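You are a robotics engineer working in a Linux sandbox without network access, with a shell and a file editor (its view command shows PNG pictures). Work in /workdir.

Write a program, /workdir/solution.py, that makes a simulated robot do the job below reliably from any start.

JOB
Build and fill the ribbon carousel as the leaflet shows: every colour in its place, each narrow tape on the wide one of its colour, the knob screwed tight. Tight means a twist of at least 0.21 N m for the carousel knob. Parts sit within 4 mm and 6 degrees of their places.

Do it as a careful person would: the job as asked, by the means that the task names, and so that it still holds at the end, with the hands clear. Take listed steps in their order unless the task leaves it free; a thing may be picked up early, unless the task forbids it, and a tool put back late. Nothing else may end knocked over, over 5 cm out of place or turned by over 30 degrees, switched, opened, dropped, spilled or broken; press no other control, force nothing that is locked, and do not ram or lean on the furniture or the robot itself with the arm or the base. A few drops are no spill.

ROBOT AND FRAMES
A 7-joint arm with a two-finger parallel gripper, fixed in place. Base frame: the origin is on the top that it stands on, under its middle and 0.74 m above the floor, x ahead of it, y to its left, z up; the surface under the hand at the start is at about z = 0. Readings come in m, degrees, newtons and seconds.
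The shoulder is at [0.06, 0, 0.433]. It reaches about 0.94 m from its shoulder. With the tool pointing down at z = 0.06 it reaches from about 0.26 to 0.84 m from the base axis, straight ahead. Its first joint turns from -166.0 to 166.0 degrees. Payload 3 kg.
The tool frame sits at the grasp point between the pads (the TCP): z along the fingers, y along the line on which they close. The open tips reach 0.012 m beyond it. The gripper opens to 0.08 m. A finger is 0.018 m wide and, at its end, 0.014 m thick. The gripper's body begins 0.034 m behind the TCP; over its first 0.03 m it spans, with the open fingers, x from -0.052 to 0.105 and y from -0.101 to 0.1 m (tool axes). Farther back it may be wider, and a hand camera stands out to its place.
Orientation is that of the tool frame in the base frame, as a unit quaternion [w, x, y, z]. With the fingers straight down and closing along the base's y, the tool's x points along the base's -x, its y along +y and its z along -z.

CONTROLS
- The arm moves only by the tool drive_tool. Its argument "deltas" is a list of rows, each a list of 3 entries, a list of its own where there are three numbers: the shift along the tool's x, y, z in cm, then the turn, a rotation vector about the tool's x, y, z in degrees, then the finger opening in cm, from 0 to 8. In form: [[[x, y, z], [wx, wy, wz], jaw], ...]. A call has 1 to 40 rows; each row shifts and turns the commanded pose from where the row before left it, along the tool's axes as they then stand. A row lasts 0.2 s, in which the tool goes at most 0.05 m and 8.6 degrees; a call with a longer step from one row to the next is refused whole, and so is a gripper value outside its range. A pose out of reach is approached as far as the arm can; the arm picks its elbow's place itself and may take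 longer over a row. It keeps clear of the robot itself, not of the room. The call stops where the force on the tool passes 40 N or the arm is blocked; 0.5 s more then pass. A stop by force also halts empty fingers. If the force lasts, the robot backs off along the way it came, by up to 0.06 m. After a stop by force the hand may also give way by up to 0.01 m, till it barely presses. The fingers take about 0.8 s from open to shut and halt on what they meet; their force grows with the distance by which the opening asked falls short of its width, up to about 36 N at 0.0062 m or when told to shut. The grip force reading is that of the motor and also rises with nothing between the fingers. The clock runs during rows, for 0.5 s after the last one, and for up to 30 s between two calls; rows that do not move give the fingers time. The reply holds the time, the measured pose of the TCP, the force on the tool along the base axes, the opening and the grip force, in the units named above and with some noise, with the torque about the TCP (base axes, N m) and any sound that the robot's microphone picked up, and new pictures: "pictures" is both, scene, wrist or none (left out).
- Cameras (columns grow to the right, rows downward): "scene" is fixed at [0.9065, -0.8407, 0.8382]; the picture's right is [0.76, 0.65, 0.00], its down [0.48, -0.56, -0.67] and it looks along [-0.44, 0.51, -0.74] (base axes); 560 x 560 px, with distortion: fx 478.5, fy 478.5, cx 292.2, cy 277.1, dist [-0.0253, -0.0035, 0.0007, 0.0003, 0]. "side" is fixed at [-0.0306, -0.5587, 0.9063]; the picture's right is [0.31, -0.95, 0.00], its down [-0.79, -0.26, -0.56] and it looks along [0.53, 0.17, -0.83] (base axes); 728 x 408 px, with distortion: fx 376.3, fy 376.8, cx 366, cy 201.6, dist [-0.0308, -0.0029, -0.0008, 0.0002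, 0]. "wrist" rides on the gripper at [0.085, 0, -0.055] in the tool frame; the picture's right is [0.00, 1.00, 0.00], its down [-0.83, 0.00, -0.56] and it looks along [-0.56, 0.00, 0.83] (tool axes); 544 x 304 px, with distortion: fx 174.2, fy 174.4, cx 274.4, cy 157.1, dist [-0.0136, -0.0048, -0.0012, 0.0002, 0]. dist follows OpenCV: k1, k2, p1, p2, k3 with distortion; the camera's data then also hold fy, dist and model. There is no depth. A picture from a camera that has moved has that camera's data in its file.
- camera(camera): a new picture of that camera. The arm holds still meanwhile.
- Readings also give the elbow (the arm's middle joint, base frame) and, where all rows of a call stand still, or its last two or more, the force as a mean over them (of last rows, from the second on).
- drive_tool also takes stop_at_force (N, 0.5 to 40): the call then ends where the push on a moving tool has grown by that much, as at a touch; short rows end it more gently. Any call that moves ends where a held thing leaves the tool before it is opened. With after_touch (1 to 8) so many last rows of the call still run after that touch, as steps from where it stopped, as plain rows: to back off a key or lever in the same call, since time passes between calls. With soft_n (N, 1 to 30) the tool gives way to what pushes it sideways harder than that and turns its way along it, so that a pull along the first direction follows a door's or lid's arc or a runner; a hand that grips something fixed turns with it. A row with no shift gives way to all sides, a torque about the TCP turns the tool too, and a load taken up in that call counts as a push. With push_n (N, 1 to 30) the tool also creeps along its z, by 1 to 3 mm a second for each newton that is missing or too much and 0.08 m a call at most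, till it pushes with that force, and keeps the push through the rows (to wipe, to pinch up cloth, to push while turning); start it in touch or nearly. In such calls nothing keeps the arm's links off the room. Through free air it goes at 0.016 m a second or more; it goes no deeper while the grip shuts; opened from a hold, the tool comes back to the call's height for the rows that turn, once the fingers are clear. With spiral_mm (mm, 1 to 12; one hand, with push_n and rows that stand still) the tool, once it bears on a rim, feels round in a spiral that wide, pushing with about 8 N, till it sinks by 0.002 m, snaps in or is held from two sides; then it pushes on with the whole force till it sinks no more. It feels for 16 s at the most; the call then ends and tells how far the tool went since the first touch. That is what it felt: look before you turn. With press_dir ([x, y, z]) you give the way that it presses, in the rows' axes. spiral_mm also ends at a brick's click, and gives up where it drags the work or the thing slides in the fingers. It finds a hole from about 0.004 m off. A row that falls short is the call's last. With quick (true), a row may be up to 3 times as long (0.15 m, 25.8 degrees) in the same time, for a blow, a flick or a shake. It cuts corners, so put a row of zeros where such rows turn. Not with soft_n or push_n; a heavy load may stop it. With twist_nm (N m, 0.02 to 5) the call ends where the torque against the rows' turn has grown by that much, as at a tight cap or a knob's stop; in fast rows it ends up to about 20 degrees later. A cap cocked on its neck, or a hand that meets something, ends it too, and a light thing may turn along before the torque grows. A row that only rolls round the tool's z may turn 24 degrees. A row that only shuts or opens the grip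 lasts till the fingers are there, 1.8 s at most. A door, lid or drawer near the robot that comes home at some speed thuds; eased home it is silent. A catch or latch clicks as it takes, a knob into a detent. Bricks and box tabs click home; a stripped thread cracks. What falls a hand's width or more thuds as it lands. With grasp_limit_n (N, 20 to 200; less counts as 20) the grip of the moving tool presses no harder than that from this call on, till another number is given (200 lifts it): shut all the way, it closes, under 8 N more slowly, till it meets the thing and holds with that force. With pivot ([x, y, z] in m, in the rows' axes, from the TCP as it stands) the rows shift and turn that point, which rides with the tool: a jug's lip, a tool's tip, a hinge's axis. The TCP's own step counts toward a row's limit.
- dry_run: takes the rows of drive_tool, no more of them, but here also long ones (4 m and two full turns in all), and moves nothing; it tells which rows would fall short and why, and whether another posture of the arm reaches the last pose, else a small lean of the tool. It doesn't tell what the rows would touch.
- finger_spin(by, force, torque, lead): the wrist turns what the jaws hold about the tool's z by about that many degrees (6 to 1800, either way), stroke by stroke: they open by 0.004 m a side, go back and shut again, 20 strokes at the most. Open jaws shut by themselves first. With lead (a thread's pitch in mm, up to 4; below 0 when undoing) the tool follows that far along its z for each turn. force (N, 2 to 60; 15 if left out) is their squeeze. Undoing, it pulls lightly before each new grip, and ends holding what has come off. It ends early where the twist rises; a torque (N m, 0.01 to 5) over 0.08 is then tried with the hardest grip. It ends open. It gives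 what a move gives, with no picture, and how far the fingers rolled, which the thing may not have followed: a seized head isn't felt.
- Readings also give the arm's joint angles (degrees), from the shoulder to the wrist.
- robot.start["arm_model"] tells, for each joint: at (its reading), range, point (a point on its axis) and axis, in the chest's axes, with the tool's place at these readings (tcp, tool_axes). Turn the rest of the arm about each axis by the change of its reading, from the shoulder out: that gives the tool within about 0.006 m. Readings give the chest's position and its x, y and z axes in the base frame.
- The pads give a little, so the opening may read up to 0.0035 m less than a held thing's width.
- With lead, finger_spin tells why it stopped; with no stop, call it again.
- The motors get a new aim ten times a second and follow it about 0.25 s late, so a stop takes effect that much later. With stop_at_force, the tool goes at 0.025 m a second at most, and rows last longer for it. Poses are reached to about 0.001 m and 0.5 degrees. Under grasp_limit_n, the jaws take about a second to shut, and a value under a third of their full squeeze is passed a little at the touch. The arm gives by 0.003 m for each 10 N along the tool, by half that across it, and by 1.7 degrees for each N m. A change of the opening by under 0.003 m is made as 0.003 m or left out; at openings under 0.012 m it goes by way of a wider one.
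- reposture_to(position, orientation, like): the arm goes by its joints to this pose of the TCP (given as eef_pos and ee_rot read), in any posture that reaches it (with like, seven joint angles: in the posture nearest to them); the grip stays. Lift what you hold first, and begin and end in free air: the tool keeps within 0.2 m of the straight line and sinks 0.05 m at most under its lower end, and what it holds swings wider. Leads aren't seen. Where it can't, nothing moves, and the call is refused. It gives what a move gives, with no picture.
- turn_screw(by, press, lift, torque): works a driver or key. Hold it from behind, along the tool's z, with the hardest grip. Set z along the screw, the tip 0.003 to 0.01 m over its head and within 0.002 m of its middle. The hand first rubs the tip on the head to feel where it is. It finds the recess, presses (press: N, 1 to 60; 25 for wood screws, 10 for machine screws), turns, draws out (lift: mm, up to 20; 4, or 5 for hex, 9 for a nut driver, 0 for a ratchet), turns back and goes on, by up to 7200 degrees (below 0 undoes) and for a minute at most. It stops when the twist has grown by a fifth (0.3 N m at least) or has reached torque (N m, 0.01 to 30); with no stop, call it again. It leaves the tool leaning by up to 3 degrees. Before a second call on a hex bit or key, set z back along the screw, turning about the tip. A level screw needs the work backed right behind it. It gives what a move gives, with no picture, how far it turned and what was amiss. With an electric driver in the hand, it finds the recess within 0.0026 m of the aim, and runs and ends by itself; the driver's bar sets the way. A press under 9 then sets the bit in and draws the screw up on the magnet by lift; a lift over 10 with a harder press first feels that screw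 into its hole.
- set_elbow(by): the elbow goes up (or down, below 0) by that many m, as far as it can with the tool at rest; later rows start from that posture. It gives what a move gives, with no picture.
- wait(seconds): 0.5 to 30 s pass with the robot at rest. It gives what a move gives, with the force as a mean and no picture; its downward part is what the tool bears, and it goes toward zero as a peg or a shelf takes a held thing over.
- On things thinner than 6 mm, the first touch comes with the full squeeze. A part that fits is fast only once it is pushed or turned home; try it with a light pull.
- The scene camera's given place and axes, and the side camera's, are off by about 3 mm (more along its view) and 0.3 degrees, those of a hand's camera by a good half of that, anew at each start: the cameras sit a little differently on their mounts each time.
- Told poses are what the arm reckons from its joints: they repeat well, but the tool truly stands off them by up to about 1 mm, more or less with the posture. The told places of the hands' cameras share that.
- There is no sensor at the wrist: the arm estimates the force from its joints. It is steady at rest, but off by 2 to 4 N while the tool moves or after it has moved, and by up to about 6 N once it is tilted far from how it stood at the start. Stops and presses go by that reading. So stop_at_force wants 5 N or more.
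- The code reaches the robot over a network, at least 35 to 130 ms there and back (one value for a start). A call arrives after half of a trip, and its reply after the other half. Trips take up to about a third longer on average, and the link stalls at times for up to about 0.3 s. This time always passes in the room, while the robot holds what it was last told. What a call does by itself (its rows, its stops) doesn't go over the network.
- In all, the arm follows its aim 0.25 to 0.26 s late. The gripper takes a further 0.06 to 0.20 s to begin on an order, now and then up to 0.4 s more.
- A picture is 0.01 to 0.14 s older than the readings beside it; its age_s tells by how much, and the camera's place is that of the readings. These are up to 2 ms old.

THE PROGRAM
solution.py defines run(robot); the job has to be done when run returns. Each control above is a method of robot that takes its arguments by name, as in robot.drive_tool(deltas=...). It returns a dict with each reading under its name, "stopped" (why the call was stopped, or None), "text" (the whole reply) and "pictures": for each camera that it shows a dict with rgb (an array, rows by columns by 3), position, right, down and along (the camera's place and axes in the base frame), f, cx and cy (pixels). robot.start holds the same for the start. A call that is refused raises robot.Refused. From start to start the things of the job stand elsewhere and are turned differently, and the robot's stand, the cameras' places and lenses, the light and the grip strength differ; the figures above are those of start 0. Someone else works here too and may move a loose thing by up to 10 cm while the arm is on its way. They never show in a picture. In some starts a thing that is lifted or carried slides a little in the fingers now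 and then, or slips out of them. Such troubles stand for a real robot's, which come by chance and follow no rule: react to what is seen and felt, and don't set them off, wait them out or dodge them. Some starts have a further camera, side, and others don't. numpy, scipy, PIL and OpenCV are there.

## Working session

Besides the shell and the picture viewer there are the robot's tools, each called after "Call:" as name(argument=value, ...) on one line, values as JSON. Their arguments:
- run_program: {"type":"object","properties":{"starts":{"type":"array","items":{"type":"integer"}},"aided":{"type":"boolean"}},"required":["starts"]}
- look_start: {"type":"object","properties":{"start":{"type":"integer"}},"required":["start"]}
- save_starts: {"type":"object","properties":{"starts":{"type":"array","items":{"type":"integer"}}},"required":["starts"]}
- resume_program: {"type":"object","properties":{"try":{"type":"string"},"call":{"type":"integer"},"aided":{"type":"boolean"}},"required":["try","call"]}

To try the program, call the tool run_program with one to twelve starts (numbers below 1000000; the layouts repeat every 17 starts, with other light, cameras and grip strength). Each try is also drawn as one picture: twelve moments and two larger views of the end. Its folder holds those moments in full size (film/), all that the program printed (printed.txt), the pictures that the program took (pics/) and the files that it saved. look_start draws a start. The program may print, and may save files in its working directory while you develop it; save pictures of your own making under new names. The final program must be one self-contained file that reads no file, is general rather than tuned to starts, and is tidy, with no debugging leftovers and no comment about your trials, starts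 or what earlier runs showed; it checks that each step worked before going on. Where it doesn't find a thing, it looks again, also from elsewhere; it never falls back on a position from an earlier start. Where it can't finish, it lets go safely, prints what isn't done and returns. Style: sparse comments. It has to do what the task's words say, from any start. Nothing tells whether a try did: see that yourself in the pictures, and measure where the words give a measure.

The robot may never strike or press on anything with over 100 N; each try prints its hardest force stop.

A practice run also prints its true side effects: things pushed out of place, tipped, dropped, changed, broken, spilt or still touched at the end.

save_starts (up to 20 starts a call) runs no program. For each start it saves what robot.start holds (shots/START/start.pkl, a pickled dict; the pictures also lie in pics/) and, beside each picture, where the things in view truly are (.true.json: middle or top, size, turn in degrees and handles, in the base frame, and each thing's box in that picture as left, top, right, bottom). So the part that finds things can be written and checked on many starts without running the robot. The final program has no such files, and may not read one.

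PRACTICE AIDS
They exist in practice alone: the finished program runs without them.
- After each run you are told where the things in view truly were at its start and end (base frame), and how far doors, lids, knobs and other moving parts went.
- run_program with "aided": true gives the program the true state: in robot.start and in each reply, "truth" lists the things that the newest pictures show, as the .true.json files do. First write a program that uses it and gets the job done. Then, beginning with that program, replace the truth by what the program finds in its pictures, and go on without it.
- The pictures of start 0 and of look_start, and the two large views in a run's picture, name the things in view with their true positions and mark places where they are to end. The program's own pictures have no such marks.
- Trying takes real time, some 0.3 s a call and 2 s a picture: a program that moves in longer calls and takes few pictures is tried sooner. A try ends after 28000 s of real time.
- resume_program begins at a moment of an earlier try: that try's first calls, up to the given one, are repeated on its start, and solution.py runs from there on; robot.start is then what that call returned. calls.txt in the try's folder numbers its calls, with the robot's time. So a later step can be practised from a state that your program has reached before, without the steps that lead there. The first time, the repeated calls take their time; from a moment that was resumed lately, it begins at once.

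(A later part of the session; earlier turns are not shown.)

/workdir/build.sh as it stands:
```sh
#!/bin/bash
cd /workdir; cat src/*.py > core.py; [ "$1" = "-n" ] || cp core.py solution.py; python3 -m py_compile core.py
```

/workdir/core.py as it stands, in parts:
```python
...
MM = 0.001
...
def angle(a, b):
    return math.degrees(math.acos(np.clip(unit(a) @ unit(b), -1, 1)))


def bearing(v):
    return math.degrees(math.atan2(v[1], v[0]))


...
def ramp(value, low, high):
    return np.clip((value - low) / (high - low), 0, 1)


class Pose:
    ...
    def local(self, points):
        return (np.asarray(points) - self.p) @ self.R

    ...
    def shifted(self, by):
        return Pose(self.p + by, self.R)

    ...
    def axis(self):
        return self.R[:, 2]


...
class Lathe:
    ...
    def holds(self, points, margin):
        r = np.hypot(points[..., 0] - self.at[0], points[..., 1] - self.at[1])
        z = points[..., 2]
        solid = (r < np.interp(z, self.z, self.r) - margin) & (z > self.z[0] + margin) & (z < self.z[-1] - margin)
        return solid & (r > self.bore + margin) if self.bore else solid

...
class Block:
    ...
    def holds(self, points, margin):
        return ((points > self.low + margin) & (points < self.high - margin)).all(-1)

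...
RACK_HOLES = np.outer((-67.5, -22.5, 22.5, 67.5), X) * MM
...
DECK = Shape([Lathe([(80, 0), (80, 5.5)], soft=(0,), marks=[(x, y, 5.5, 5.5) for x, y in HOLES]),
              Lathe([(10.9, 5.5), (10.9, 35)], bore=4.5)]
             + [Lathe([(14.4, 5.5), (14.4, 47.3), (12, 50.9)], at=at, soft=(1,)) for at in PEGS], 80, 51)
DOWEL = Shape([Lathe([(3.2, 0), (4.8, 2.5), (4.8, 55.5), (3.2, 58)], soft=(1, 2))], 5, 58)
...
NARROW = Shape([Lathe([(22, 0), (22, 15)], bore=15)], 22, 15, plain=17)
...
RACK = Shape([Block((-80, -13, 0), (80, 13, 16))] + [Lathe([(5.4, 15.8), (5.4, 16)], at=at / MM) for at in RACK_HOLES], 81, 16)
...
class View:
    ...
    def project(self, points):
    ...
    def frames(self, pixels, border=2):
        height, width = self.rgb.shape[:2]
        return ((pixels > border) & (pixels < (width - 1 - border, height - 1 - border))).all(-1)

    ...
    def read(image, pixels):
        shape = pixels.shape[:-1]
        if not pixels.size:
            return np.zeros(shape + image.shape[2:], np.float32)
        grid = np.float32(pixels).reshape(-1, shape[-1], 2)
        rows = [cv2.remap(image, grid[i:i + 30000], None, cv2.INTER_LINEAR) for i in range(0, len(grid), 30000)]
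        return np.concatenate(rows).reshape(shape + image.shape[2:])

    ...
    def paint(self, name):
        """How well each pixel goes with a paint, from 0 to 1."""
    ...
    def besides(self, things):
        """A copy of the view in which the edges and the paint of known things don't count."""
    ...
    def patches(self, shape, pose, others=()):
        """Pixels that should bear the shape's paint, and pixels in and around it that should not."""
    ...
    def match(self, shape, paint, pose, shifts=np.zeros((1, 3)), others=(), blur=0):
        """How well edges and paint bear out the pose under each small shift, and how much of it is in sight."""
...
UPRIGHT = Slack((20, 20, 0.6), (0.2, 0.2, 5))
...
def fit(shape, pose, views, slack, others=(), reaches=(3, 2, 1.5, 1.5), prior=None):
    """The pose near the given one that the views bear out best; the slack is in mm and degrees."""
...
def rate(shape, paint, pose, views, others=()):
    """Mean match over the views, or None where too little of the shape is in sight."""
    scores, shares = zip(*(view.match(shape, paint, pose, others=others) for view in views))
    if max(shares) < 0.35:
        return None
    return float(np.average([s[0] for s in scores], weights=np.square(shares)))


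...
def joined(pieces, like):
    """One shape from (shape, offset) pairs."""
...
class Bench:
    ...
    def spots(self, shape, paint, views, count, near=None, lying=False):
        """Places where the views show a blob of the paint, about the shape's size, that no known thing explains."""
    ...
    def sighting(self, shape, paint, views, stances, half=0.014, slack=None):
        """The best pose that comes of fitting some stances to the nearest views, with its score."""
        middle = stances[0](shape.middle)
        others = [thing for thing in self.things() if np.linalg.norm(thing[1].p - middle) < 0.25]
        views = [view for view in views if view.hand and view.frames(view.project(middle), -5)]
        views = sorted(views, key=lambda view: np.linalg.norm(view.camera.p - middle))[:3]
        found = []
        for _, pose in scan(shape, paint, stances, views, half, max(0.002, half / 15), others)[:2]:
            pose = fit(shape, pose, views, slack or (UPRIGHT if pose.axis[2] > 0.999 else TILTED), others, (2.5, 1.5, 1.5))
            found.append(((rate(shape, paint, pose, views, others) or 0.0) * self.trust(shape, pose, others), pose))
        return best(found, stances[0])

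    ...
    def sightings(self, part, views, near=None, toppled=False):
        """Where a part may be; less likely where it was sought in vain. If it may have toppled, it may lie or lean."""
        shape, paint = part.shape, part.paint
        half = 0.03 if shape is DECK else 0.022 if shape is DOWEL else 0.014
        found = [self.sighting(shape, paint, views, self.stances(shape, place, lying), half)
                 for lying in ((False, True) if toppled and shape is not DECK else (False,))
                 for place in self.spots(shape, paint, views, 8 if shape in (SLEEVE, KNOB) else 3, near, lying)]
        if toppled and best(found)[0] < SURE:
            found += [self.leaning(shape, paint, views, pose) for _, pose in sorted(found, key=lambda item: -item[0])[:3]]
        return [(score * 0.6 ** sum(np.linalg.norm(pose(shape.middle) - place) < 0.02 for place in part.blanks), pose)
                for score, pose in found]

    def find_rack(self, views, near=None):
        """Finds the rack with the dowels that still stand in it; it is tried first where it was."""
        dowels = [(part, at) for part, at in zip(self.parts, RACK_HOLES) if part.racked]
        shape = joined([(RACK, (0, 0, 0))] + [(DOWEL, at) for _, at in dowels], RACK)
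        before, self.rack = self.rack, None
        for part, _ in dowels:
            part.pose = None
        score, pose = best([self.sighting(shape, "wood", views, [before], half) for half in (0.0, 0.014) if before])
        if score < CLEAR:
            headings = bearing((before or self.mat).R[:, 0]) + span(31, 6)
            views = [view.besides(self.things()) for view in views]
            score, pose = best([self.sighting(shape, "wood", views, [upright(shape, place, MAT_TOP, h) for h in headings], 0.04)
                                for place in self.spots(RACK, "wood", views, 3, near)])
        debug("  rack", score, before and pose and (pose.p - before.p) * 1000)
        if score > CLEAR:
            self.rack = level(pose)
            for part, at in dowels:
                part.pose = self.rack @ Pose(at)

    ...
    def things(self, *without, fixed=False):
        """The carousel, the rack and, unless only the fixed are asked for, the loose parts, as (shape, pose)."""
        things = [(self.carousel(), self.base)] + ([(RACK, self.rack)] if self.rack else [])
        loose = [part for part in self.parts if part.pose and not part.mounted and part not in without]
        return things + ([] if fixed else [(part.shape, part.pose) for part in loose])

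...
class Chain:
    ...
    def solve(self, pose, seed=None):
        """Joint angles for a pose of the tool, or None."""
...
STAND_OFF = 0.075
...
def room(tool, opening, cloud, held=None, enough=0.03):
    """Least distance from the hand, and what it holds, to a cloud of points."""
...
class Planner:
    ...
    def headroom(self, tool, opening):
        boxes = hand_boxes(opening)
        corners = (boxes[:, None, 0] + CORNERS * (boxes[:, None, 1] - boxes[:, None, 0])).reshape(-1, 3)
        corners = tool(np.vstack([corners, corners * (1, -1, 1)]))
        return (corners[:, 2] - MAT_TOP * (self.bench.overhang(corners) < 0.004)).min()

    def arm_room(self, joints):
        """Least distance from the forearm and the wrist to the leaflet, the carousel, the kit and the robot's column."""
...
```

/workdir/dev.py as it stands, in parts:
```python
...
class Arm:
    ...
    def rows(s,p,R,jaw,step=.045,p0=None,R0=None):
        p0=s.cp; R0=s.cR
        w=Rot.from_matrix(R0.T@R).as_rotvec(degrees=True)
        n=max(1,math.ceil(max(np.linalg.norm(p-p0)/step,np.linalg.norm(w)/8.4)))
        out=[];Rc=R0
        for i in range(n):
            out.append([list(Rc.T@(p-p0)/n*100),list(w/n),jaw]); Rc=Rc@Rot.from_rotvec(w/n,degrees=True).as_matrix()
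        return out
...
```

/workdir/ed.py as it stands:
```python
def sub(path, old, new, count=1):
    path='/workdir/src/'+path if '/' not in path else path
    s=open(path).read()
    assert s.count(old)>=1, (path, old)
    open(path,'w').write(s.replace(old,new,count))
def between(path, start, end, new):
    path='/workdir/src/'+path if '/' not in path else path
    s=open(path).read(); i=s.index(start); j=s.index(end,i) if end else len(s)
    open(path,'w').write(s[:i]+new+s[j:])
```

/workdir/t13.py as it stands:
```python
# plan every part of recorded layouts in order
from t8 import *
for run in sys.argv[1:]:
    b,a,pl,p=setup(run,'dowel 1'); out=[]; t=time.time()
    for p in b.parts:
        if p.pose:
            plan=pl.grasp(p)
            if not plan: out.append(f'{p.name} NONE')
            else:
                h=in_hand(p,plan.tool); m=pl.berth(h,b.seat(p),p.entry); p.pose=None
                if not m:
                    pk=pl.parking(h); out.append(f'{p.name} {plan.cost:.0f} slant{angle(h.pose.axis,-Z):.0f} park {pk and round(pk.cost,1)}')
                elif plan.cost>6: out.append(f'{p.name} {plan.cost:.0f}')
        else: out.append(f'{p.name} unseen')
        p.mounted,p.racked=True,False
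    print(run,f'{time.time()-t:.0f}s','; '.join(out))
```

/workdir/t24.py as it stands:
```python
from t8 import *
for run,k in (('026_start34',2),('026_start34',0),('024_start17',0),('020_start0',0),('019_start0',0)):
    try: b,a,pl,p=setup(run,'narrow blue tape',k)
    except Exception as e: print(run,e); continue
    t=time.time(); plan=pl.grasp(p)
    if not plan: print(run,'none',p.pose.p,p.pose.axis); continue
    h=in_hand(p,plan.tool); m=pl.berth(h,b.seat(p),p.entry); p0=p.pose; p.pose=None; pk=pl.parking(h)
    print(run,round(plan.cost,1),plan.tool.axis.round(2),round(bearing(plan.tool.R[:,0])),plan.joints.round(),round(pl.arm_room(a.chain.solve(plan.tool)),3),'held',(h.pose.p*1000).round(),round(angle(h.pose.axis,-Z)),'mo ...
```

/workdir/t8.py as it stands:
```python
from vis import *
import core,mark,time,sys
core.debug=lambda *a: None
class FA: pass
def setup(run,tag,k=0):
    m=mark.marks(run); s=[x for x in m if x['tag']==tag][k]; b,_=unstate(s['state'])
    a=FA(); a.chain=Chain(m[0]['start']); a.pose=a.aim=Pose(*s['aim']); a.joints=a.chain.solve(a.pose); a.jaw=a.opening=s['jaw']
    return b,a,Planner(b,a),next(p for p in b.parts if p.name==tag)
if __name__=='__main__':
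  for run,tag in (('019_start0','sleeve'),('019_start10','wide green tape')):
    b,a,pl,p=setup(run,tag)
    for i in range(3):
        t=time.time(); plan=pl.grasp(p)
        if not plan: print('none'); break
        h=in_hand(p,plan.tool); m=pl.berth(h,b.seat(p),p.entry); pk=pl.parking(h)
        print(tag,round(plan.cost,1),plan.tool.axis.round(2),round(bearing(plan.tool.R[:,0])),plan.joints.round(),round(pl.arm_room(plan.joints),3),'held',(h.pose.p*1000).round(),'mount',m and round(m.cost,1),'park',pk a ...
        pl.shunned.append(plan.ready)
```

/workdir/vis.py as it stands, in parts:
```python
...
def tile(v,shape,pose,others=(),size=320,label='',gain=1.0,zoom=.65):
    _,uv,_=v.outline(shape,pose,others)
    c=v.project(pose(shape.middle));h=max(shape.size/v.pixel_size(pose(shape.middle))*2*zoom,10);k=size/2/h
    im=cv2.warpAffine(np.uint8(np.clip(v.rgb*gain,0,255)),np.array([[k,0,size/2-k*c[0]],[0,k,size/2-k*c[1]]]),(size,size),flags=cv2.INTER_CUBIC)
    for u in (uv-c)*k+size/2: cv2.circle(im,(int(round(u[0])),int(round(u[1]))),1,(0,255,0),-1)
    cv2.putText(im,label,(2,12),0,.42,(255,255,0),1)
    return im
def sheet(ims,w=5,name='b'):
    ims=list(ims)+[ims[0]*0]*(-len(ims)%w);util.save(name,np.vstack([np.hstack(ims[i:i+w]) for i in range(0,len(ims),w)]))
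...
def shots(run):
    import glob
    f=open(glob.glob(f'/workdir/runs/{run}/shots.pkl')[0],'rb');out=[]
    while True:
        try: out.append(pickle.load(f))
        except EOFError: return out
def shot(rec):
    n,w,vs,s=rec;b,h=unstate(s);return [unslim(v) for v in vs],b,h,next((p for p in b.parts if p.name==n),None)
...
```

```bash
cd /workdir && cat > t22.py <<'EOF'
from t8 import *
import collections
b,a,pl,p=setup('026_start34','narrow blue tape',2)
cloud=b.cloud(p,near=p.pose.p); own=p.pose(p.shape.skin); why=collections.Counter(); rows=[]
for cost,tool in pl.holds(p,True):
    if pl.headroom(tool,p.jaw)<MM: why['head']+=1; continue
    if room(tool,p.jaw,own)<3*MM: why['own']+=1; continue
    ready=tool.shifted(-tool.axis*STAND_OFF)
    there=a.chain.solve(tool)
    if there is None: why['ik']+=1; continue
    j=a.chain.solve(ready,there)
    if j is None or np.abs(j-there).max()>50: why['ik2']+=1; continue
    free=min(room(tool.shifted(-tool.axis*k),p.jaw,cloud) for k in (0,.02,.045))
    ar=[pl.arm_room(q) for q in (there,j)]
    rows.append((min(ar),ar,free,tool.axis.round(2),round(bearing(tool.R[:,0])),there.round(),(tool.local(p.pose(Z*.015))*1000).round()))
print(why,len(rows))
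for r in sorted(rows,key=lambda r:-r[0])[:10]: print(np.round(r[1],4),round(r[2],4),*r[3:])
EOF
python3 t22.py; cat > /tmp/q.py <<'EOF'
import sys; sys.path.insert(0,'/workdir')
from vis import *
import core
core.debug=lambda *a: None
r=shots('022_start13'); out=[]
for i,rec in enumerate(r):
    if rec[0].startswith('dowel') and rec[1] in('far','near'):
        vs,b,h,p=shot(rec)
        if p.racked: b.find_rack(vs); out.append((b.rack.p[:2]*1000).round().tolist())
print(out)
EOF
python3 /tmp/q.py
```

```text
Counter({'ik': 6679, 'head': 98, 'ik2': 7}) 374
[-0.0283  0.007 ] 0.03 [ 0.46  0.05 -0.89] -9 [ -26.   92.   16.   37.   -0.   28. -202.] [ 1. -0.  8.]
[-0.0312  0.0098] 0.03 [ 0.55  0.06 -0.84] -6 [ -34.   92.   30.   44.  -18.   20. -202.] [ 1. -0.  8.]
[-0.0327  0.009 ] 0.03 [ 0.55  0.06 -0.84] -6 [ -34.   94.   31.   42.  -19.   21. -202.] [ 1. -0.  5.]
[-0.038   0.0022] 0.03 [ 0.45 -0.   -0.89] 1 [ -28.   94.   23.   35.  -17.   29. -202.] [1. 0. 5.]
[-0.0395 -0.0027] 0.03 [ 0.49  0.01 -0.87] -4 [ -28.   91.   19.   40.   -8.   24. -202.] [ 1. -0.  5.]
[-0.0406 -0.0036] 0.03 [ 0.49  0.01 -0.87] -4 [ -27.   93.   20.   36.   -9.   25. -202.] [ 1. -0.  2.]
[-0.0409 -0.0005] 0.03 [ 0.61  0.03 -0.79] -5 [ -36.   93.   32.   47.  -22.   13. -202.] [ 1. -0.  6.]
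[-0.0379 -0.0413] 0.0 [ 0.69 -0.25 -0.68] -4 [ -17.   92.   -3.   48.    3.   -7. -189.] [1. 0. 5.]
[-0.0382 -0.0415] 0.0 [ 0.69 -0.25 -0.68] -4 [ -17.   91.   -3.   50.    3.   -8. -189.] [1. 0. 8.]
[-0.0424 -0.0095] 0.03 [ 0.46 -0.01 -0.89] -4 [ -24.   91.   13.   38.   -3.   26. -202.] [ 1. -0.  5.]
[[510.0, -430.0], [497.0, -421.0], [501.0, -420.0], [509.0, -423.0], [509.0, -422.0], [496.0, -421.0], [497.0, -421.0], [496.0, -421.0], [510.0, -423.0], [497.0, -421.0], [503.0, -422.0], [499.0, -421.0], [504.0, -420.0], [509.0, -428.0], [509.0, -429.0], [509.0, -428.0], [510.0, -428.0], [510.0, -428.0], [511.0, -427.0], [511.0, -427.0]]
```

```bash
cd /workdir && python3 - <<'EOF'
from ed import *
between('d_arm.py','''        if seed is None:
            stretch''','''        low, high = self.low + (5''','''        if seed is not None:
            return self.descend(pose, seed)
        stretch = ramp(np.hypot(*out[:2]), 0.25, 0.8)
        rolls = (bearing(out) - bearing(-pose.R[:, 0])) % 360 - np.array([0, 360])
        slack = 20 + angle(pose.axis, -Z)
        found = [self.descend(pose, np.array([bearing(out), 10 + 55 * stretch, 0, 155 - 85 * stretch, 0, 15 + 30 * stretch, roll]))
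                 for roll in rolls if self.low[6] - slack < roll < self.high[6] + slack]
        return min((joints for joints in found if joints is not None), key=self.strain, default=None)

    def descend(self, pose, seed):
''')
EOF
./build.sh -n; python3 t22.py | head -5; python3 t24.py; cat > /tmp/q.py <<'EOF'
import sys; sys.path.insert(0,'/workdir')
from vis import *
import core
core.debug=lambda *a: None
r=shots('022_start13'); ims=[]
true=shot([x for x in r if x[0]=='dowel 4' and x[1]=='near'][-1])[1].rack
k=0
for i,rec in enumerate(r):
    if rec[0].startswith('dowel') and rec[1] in('far','near'):
        vs,b,h,p=shot(rec); k+=1
        if p.racked and k in(1,2,3,4):
            b.find_rack(vs); sh=joined([(RACK,(0,0,0))]+[(DOWEL,at) for q,at in zip(b.parts,RACK_HOLES) if q.racked],RACK)
            po=fit(sh,true,vs,UPRIGHT)
            print(rec[:2],round(rate(sh,'wood',b.rack,vs),2),round(rate(sh,None,b.rack,vs),2),'true',round(rate(sh,'wood',po,vs),2),round(rate(sh,None,po,vs),2),po.p.round(3))
            ims.append(tile(vs[0],sh,b.rack,size=320,zoom=.5))
sheet(ims,4)
EOF
python3 /tmp/q.py
```

```text
Counter({'ik': 6494, 'head': 98, 'ik2': 33}) 533
[0.0319 0.0804] 0.03 [ 0.71  0.29 -0.64] 9 [-30.  93.  23.  38.  45.  27.  92.] [ 1. -0.  6.]
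[0.0301 0.0777] 0.03 [ 0.72  0.29 -0.63] 5 [-30.  93.  23.  38.  46.  27.  94.] [ 1. -0.  6.]
[0.0281 0.0795] 0.03 [ 0.69  0.26 -0.67] 4 [-30.  91.  21.  41.  43.  24.  98.] [ 1. -0.  8.]
[0.0277 0.0824] 0.03 [ 0.6   0.25 -0.76] 5 [-26.  92.  12.  36.  38.  31. 112.] [ 1. -0.  8.]
026_start34 13.3 [ 0.71  0.29 -0.64] 9 [-42.  73.  27.  70.  55.  20.  76.] 0.032 held [-13.   0.  12.] 66 mount 3.8 park 0.0 20.9
026_start34 13.4 [ 0.71  0.27 -0.64] 8 [-42.  73.  28.  70.  56.  19.  77.] 0.029 held [-13.   0.  12.] 66 mount 3.9 park 0.0 18.4
024_start17 11.5 [ 0.7   0.13 -0.7 ] 7 [-37.  72.  27.  72.  58.   6.  80.] 0.024 held [-13.  -0.   6.] 63 mount 4.5 park 1.3 24.5
020_start0 list index out of range
019_start0 11.3 [ 0.71  0.13 -0.69] 7 [-39.  73.  30.  72.  57.   6.  77.] 0.029 held [-13.  -0.   6.] 63 mount 4.5 park 1.3 25.7
('dowel 1', 'far') 0.51 0.49 true 0.5 0.49 [ 0.51  -0.43   0.009]
('dowel 1', 'near') 0.42 0.24 true 0.49 0.58 [ 0.509 -0.43   0.009]
('dowel 1', 'near') 0.47 0.28 true 0.49 0.56 [ 0.509 -0.43   0.009]
('dowel 1', 'near') 0.43 0.27 true 0.48 0.57 [ 0.509 -0.429  0.009]
```

View /workdir/view/b.png

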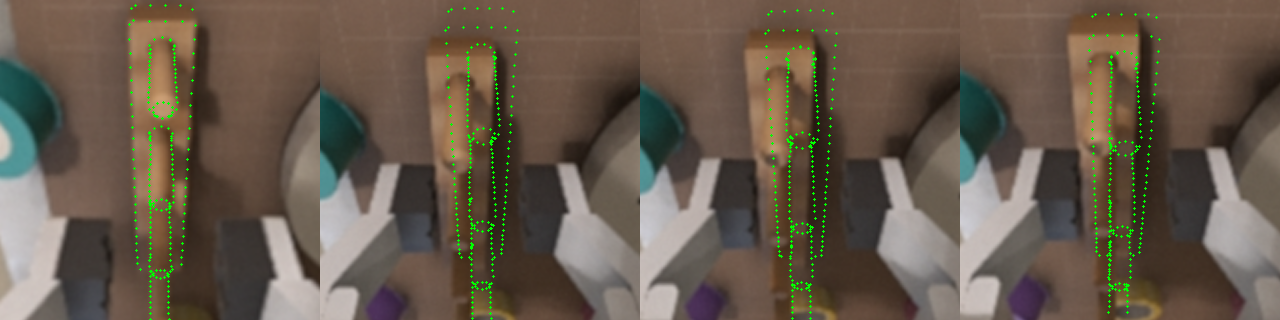

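```bash
cd /workdir && python3 - <<'EOF'
from ed import *
sub('c_world.py','self.sighting(shape, "wood", views, [before], half)','self.sighting(shape, None, views, [before], half)')
EOF
./build.sh -n; cat > /tmp/q.py <<'EOF'
import sys,glob; sys.path.insert(0,'/workdir')
from vis import *
import core
for run in sorted(d.split('/')[1] for p in ('022','023','024','026') for d in glob.glob(f'runs/{p}*/shots.pkl')):
  out=[]
  core.debug=lambda *a: out.append((a[1],np.linalg.norm(a[2]))) if a[0]=='  rack' else None
  r=shots(run); rack=None
  for i,rec in enumerate(r):
    if rec[0].startswith('dowel') and rec[1] in('far','near'):
        vs,b,h,p=shot(rec)
        if p.racked:
            b.rack=rack or b.rack; b.find_rack(vs); rack=b.rack
  o=np.array(out); print(run,len(o),o[:,0].min().round(2),np.median(o[:,0]).round(2),'max shift',o[1:,1].max().round(1))
EOF
python3 /tmp/q.py; (time python3 t13.py 026_start34 026_start35 026_start36 026_start37 026_start38 026_start39) 2>&1 | cut -c1-250
```

```text
022_start1 8 0.46 0.58 max shift 0.8
022_start13 20 0.49 0.58 max shift 1.3
022_start16 8 0.58 0.69 max shift 1.4
022_start3 8 0.6 0.73 max shift 1.1
023_start18 8 0.55 0.75 max shift 1.8
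023_start19 8 0.53 0.71 max shift 1.3
023_start30 8 0.62 0.74 max shift 1.1
023_start32 8 0.61 0.72 max shift 1.5
023_start33 8 0.55 0.69 max shift 0.9
024_start17 8 0.56 0.72 max shift 1.1
024_start18 8 0.56 0.75 max shift 1.9
024_start20 8 0.55 0.69 max shift 0.8
024_start30 8 0.58 0.72 max shift 1.1
024_start32 8 0.6 0.73 max shift 1.7
024_start33 8 0.54 0.7 max shift 0.9
026_start34 8 0.57 0.72 max shift 0.9
026_start35 8 0.6 0.78 max shift 2.2
026_start36 8 0.61 0.65 max shift 0.9
026_start37 8 0.54 0.72 max shift 1.0
026_start38 10 0.67 0.72 max shift 1.1
026_start39 8 0.71 0.72 max shift 0.7
026_start34 48s wide green tape 7; narrow yellow tape 10; narrow blue tape 13; sleeve 27 slant90 park 0.0
026_start35 33s knob 7 slant18 park 0.6
026_start36 27s purple spool 9 slant25 park 2.4; narrow blue tape 8
026_start37 33s 
026_start38 30s deck unseen
026_start39 19s orange spool 9; purple spool 8; narrow green tape 10

real	3m10.630s
user	3m10.681s
sys	0m0.064s
```

```bash
cd /workdir && grep -n "stock\|rack" runs/026_start38/log.txt | head -14;  grep -n "== deck" -A14 runs/026_start38/log.txt | cut -c1-120; cat > /tmp/q.py <<'EOF'
import sys,glob; sys.path.insert(0,'/workdir')
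from vis import *
import core
r=shots('026_start38'); true=shot([x for x in r if x[0]=='deck' and x[1]=='near'][0])[3].pose
vs,b,h,p=shot(r[1]); ims=[]
for v in vs:
    if v.frames(v.project(true.p),10):
        on,off,sh=v.patches(DECK,true); pm=v.paint('wood'); hsv=np.dstack(v.maps['hsv'])
        print(round(sh,2),'edge',v.match(DECK,None,true)[0].round(2),'on',v.read(pm,on[None]).mean().round(2),'off',v.read(pm,off[None]).mean().round(2),np.median(v.read(hsv,on[None])[0],0).round(2),np.median(v.read(hsv,off[None])[0],0).round(2))
        w=copy.copy(v); w.rgb=np.dstack([pm*255]*3); ims.append(np.vstack([tile(v,DECK,true,size=220,zoom=.7,gain=1.5),tile(w,DECK,true,size=220,zoom=.7)]))
print(b.spots(DECK,'wood',[v.besides(b.things()) for v in vs],3),true.p)
sheet(ims[:6],6)
EOF
python3 /tmp/q.py
```

```text
8:stock deck [0.26, 0.08, 0.08] 0.259
9:stock orange spool [0.56, 0.1, 0.08] 0.556
10:stock narrow pink tape [0.57, 0.3, 0.22] 0.0
11:  rack 0.519 None
12:stock sleeve [0.57, 0.28, 0.25] 0.566
23:stock deck [0.17, 0.04, 0.02] 0.171
24:stock narrow pink tape [0.27, 0.01] 0.268
28:  rack 0.585 [-0.5884, -0.2787, 0.2393]
30:  rack 0.524 [-0.4017, 0.0345, 0.2555]
45:  rack 0.558 [0.18, 1.13, 0.39]
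47:  rack 0.582 [0.1, -0.14, 0.48]
62:  rack 0.536 [-0.2986, 0.2485, 0.5663]
64:  rack 0.532 [-0.2807, 0.0792, 0.5255]
78:  rack 0.526 [0.473, -0.9325, 0.3739]
177:== deck call 196 t 334.2
178-route 2 [[0.273, -0.326, 0.212], [0.398, -0.63, 0.229]] [-51.0, 44.0, -13.0, 85.0, 12.0, 52.0, 112.0]
179-route 1 [[0.398, -0.39, 0.229]] [-0.0, 21.0, -47.0, 133.0, 27.0, 35.0, 112.0]
180-route 1 [[0.398, -0.15, 0.229]] [-13.0, -5.0, -12.0, 162.0, -3.0, 24.0, -202.0]
181-stock deck [0.48, 0.05, 0.02] 0.482
182- grasp deck 0.287 [-0.0, 0.0, -1.0] -80.0
183-route 1 [[0.253, -0.681, 0.111]] [-74.0, 54.0, -0.0, 85.0, -0.0, 42.0, -174.0]
184-  spot deck 0.506 [0.38, -0.44, -0.36] [0.2531, -0.681, 0.009] 0.103
185- grasp deck 0.161 [-0.0, -0.0, -1.0] -80.0
186-  spot deck 0.495 [0.2006, 0.2745, 0.1281] [0.2533, -0.6807, 0.0092] 0.021
187-  force 36.9
188-  closed 0.021 0.022 [-0.13, 0.0, 26.95]
189- berth 0.159 -79.983
190-route 2 [[0.287, -0.552, 0.187], [0.273, -0.391, 0.191]] [-61.0, 11.0, 0.0, 148.0, -0.0, 21.0, -161.0]
191-  held 0.581 [-0.2734, -0.3602, 0.0817] [0.04, -0.15, 0.19]
0.45 edge [0.52] on 0.36 off 0.01 [28.46  0.3   0.34] [2.1679e+02 1.3000e-01 3.4000e-01]
0.98 edge [0.56] on 0.32 off 0.01 [28.56  0.35  0.33] [2.1643e+02 1.8000e-01 4.8000e-01]
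1.0 edge [0.54] on 0.42 off 0.01 [29.03  0.35  0.43] [27.22  0.09  0.43]
1.0 edge [0.46] on 0.56 off 0.01 [29.15  0.37  0.34] [57.34  0.1   0.4 ]
0.82 edge [0.42] on 0.45 off 0.0 [28.4   0.33  0.4 ] [50.97  0.1   0.48]
0.9 edge [0.61] on 0.26 off 0.02 [28.33  0.35  0.34] [30.29  0.21  0.4 ]
1.0 edge [0.58] on 0.21 off 0.01 [28.12  0.33  0.36] [2.153e+02 1.800e-01 4.100e-01]
1.0 edge [0.65] on 0.32 off 0.01 [27.51  0.31  0.33] [2.0007e+02 1.6000e-01 3.5000e-01]
[array([ 0.21188501, -0.66232291,  0.013     ]), array([ 0.17614175, -0.08230703,  0.013     ]), array([ 0.26017538, -0.00634422,  0.004     ])] [ 0.25310632 -0.68099599  0.00902598]
```

View /workdir/view/b.png

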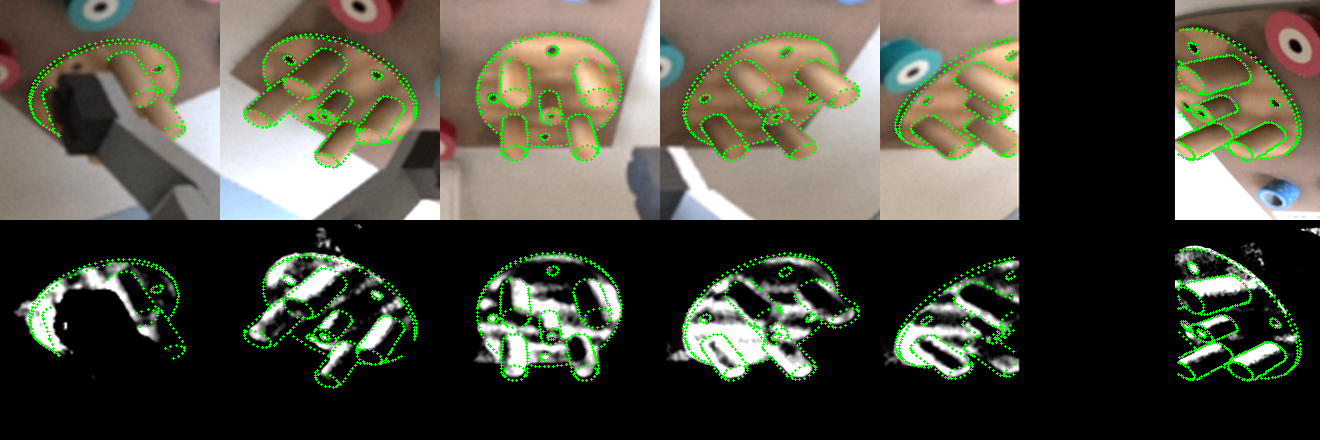

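```bash
cd /workdir && python3 - <<'EOF'
from ed import *
sub('c_world.py','half = 0.03 if shape is DECK','half = 0.05 if shape is DECK')
sub('c_world.py','max(0.002, half / 15)','max(0.002, half / 20)')
EOF
./build.sh -n; cat > /tmp/q.py <<'EOF'
import sys,glob; sys.path.insert(0,'/workdir')
from vis import *
import core
r=shots('026_start38'); true=shot([x for x in r if x[0]=='narrow pink tape' and x[1]=='near'][0])[3].pose
vs,b,h,p=shot(r[1]); ims=[]
for v in vs:
    if v.frames(v.project(true.p),10):
        on,off,sh=v.patches(NARROW,true); pm=v.paint('pink'); hsv=np.dstack(v.maps['hsv'])
        if not len(on): continue
        print(round(sh,2),round(np.linalg.norm(v.camera.p-true.p),2),'edge',v.match(NARROW,None,true)[0].round(2),'on',v.read(pm,on[None]).mean().round(2),'off',v.read(pm,off[None]).mean().round(2),np.median(v.read(hsv,on[None])[0],0).round(2),np.median(v.read(hsv,off[None])[0],0).round(2))
        w=copy.copy(v); w.rgb=np.dstack([pm*255]*3); ims.append(np.vstack([tile(v,NARROW,true,size=160,zoom=1,gain=1.5),tile(w,NARROW,true,size=160,zoom=1)]))
print(b.spots(NARROW,'pink',[v.besides(b.things()) for v in vs],3),true.p, [p.name for p in b.parts if not p.pose])
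print(b.spots(NARROW,'pink',[v.besides(b.things()) for v in vs[:6]],3))
sheet(ims[:8],8)
EOF
python3 /tmp/q.py
```

```text
1.0 0.39 edge [0.72] on 0.13 off 0.01 [2.9275e+02 2.7000e-01 4.6000e-01] [3.2714e+02 1.0000e-01 3.3000e-01]
1.0 0.41 edge [0.6] on 0.14 off 0.01 [2.9171e+02 2.4000e-01 5.0000e-01] [3.3236e+02 1.0000e-01 3.8000e-01]
1.0 0.29 edge [0.88] on 0.05 off 0.01 [3.0144e+02 2.7000e-01 6.2000e-01] [3.2165e+02 9.0000e-02 4.2000e-01]
1.0 0.35 edge [0.79] on 0.04 off 0.01 [2.8811e+02 2.7000e-01 5.6000e-01] [3.3246e+02 1.0000e-01 3.8000e-01]
0.62 0.53 edge [0.54] on 0.03 off 0.0 [2.813e+02 2.500e-01 6.200e-01] [3.4189e+02 1.0000e-01 4.6000e-01]
1.0 0.26 edge [0.75] on 0.26 off 0.0 [3.0458e+02 2.9000e-01 5.9000e-01] [3.0451e+02 8.0000e-02 4.0000e-01]
1.0 0.22 edge [0.9] on 0.1 off 0.01 [3.0159e+02 2.9000e-01 6.2000e-01] [3.2458e+02 8.0000e-02 3.9000e-01]
1.0 0.3 edge [0.74] on 0.1 off 0.01 [2.8914e+02 2.7000e-01 6.1000e-01] [3.3168e+02 9.0000e-02 4.1000e-01]
1.0 0.46 edge [0.73] on 0.15 off 0.0 [2.8771e+02 2.5000e-01 5.5000e-01] [3.1965e+02 1.0000e-01 4.5000e-01]
1.0 0.37 edge [0.7] on 0.18 off 0.0 [2.9546e+02 2.5000e-01 5.3000e-01] [3.2884e+02 9.0000e-02 4.0000e-01]
1.0 0.31 edge [0.7] on 0.25 off 0.0 [3.0244e+02 2.5000e-01 5.4000e-01] [3.2548e+02 1.0000e-01 3.7000e-01]
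0.66 0.34 edge [0.66] on 0.44 off 0.0 [3.2049e+02 2.7000e-01 3.4000e-01] [3.2142e+02 8.0000e-02 3.7000e-01]
[array([ 0.37991155, -0.60239728,  0.018     ]), array([ 0.46401069, -0.37843449,  0.018     ])] [ 0.400761   -0.59780509  0.00828566] ['deck', 'narrow pink tape']
[array([ 0.37991332, -0.59839728,  0.018     ]), array([ 0.46400892, -0.38243449,  0.018     ])]
```

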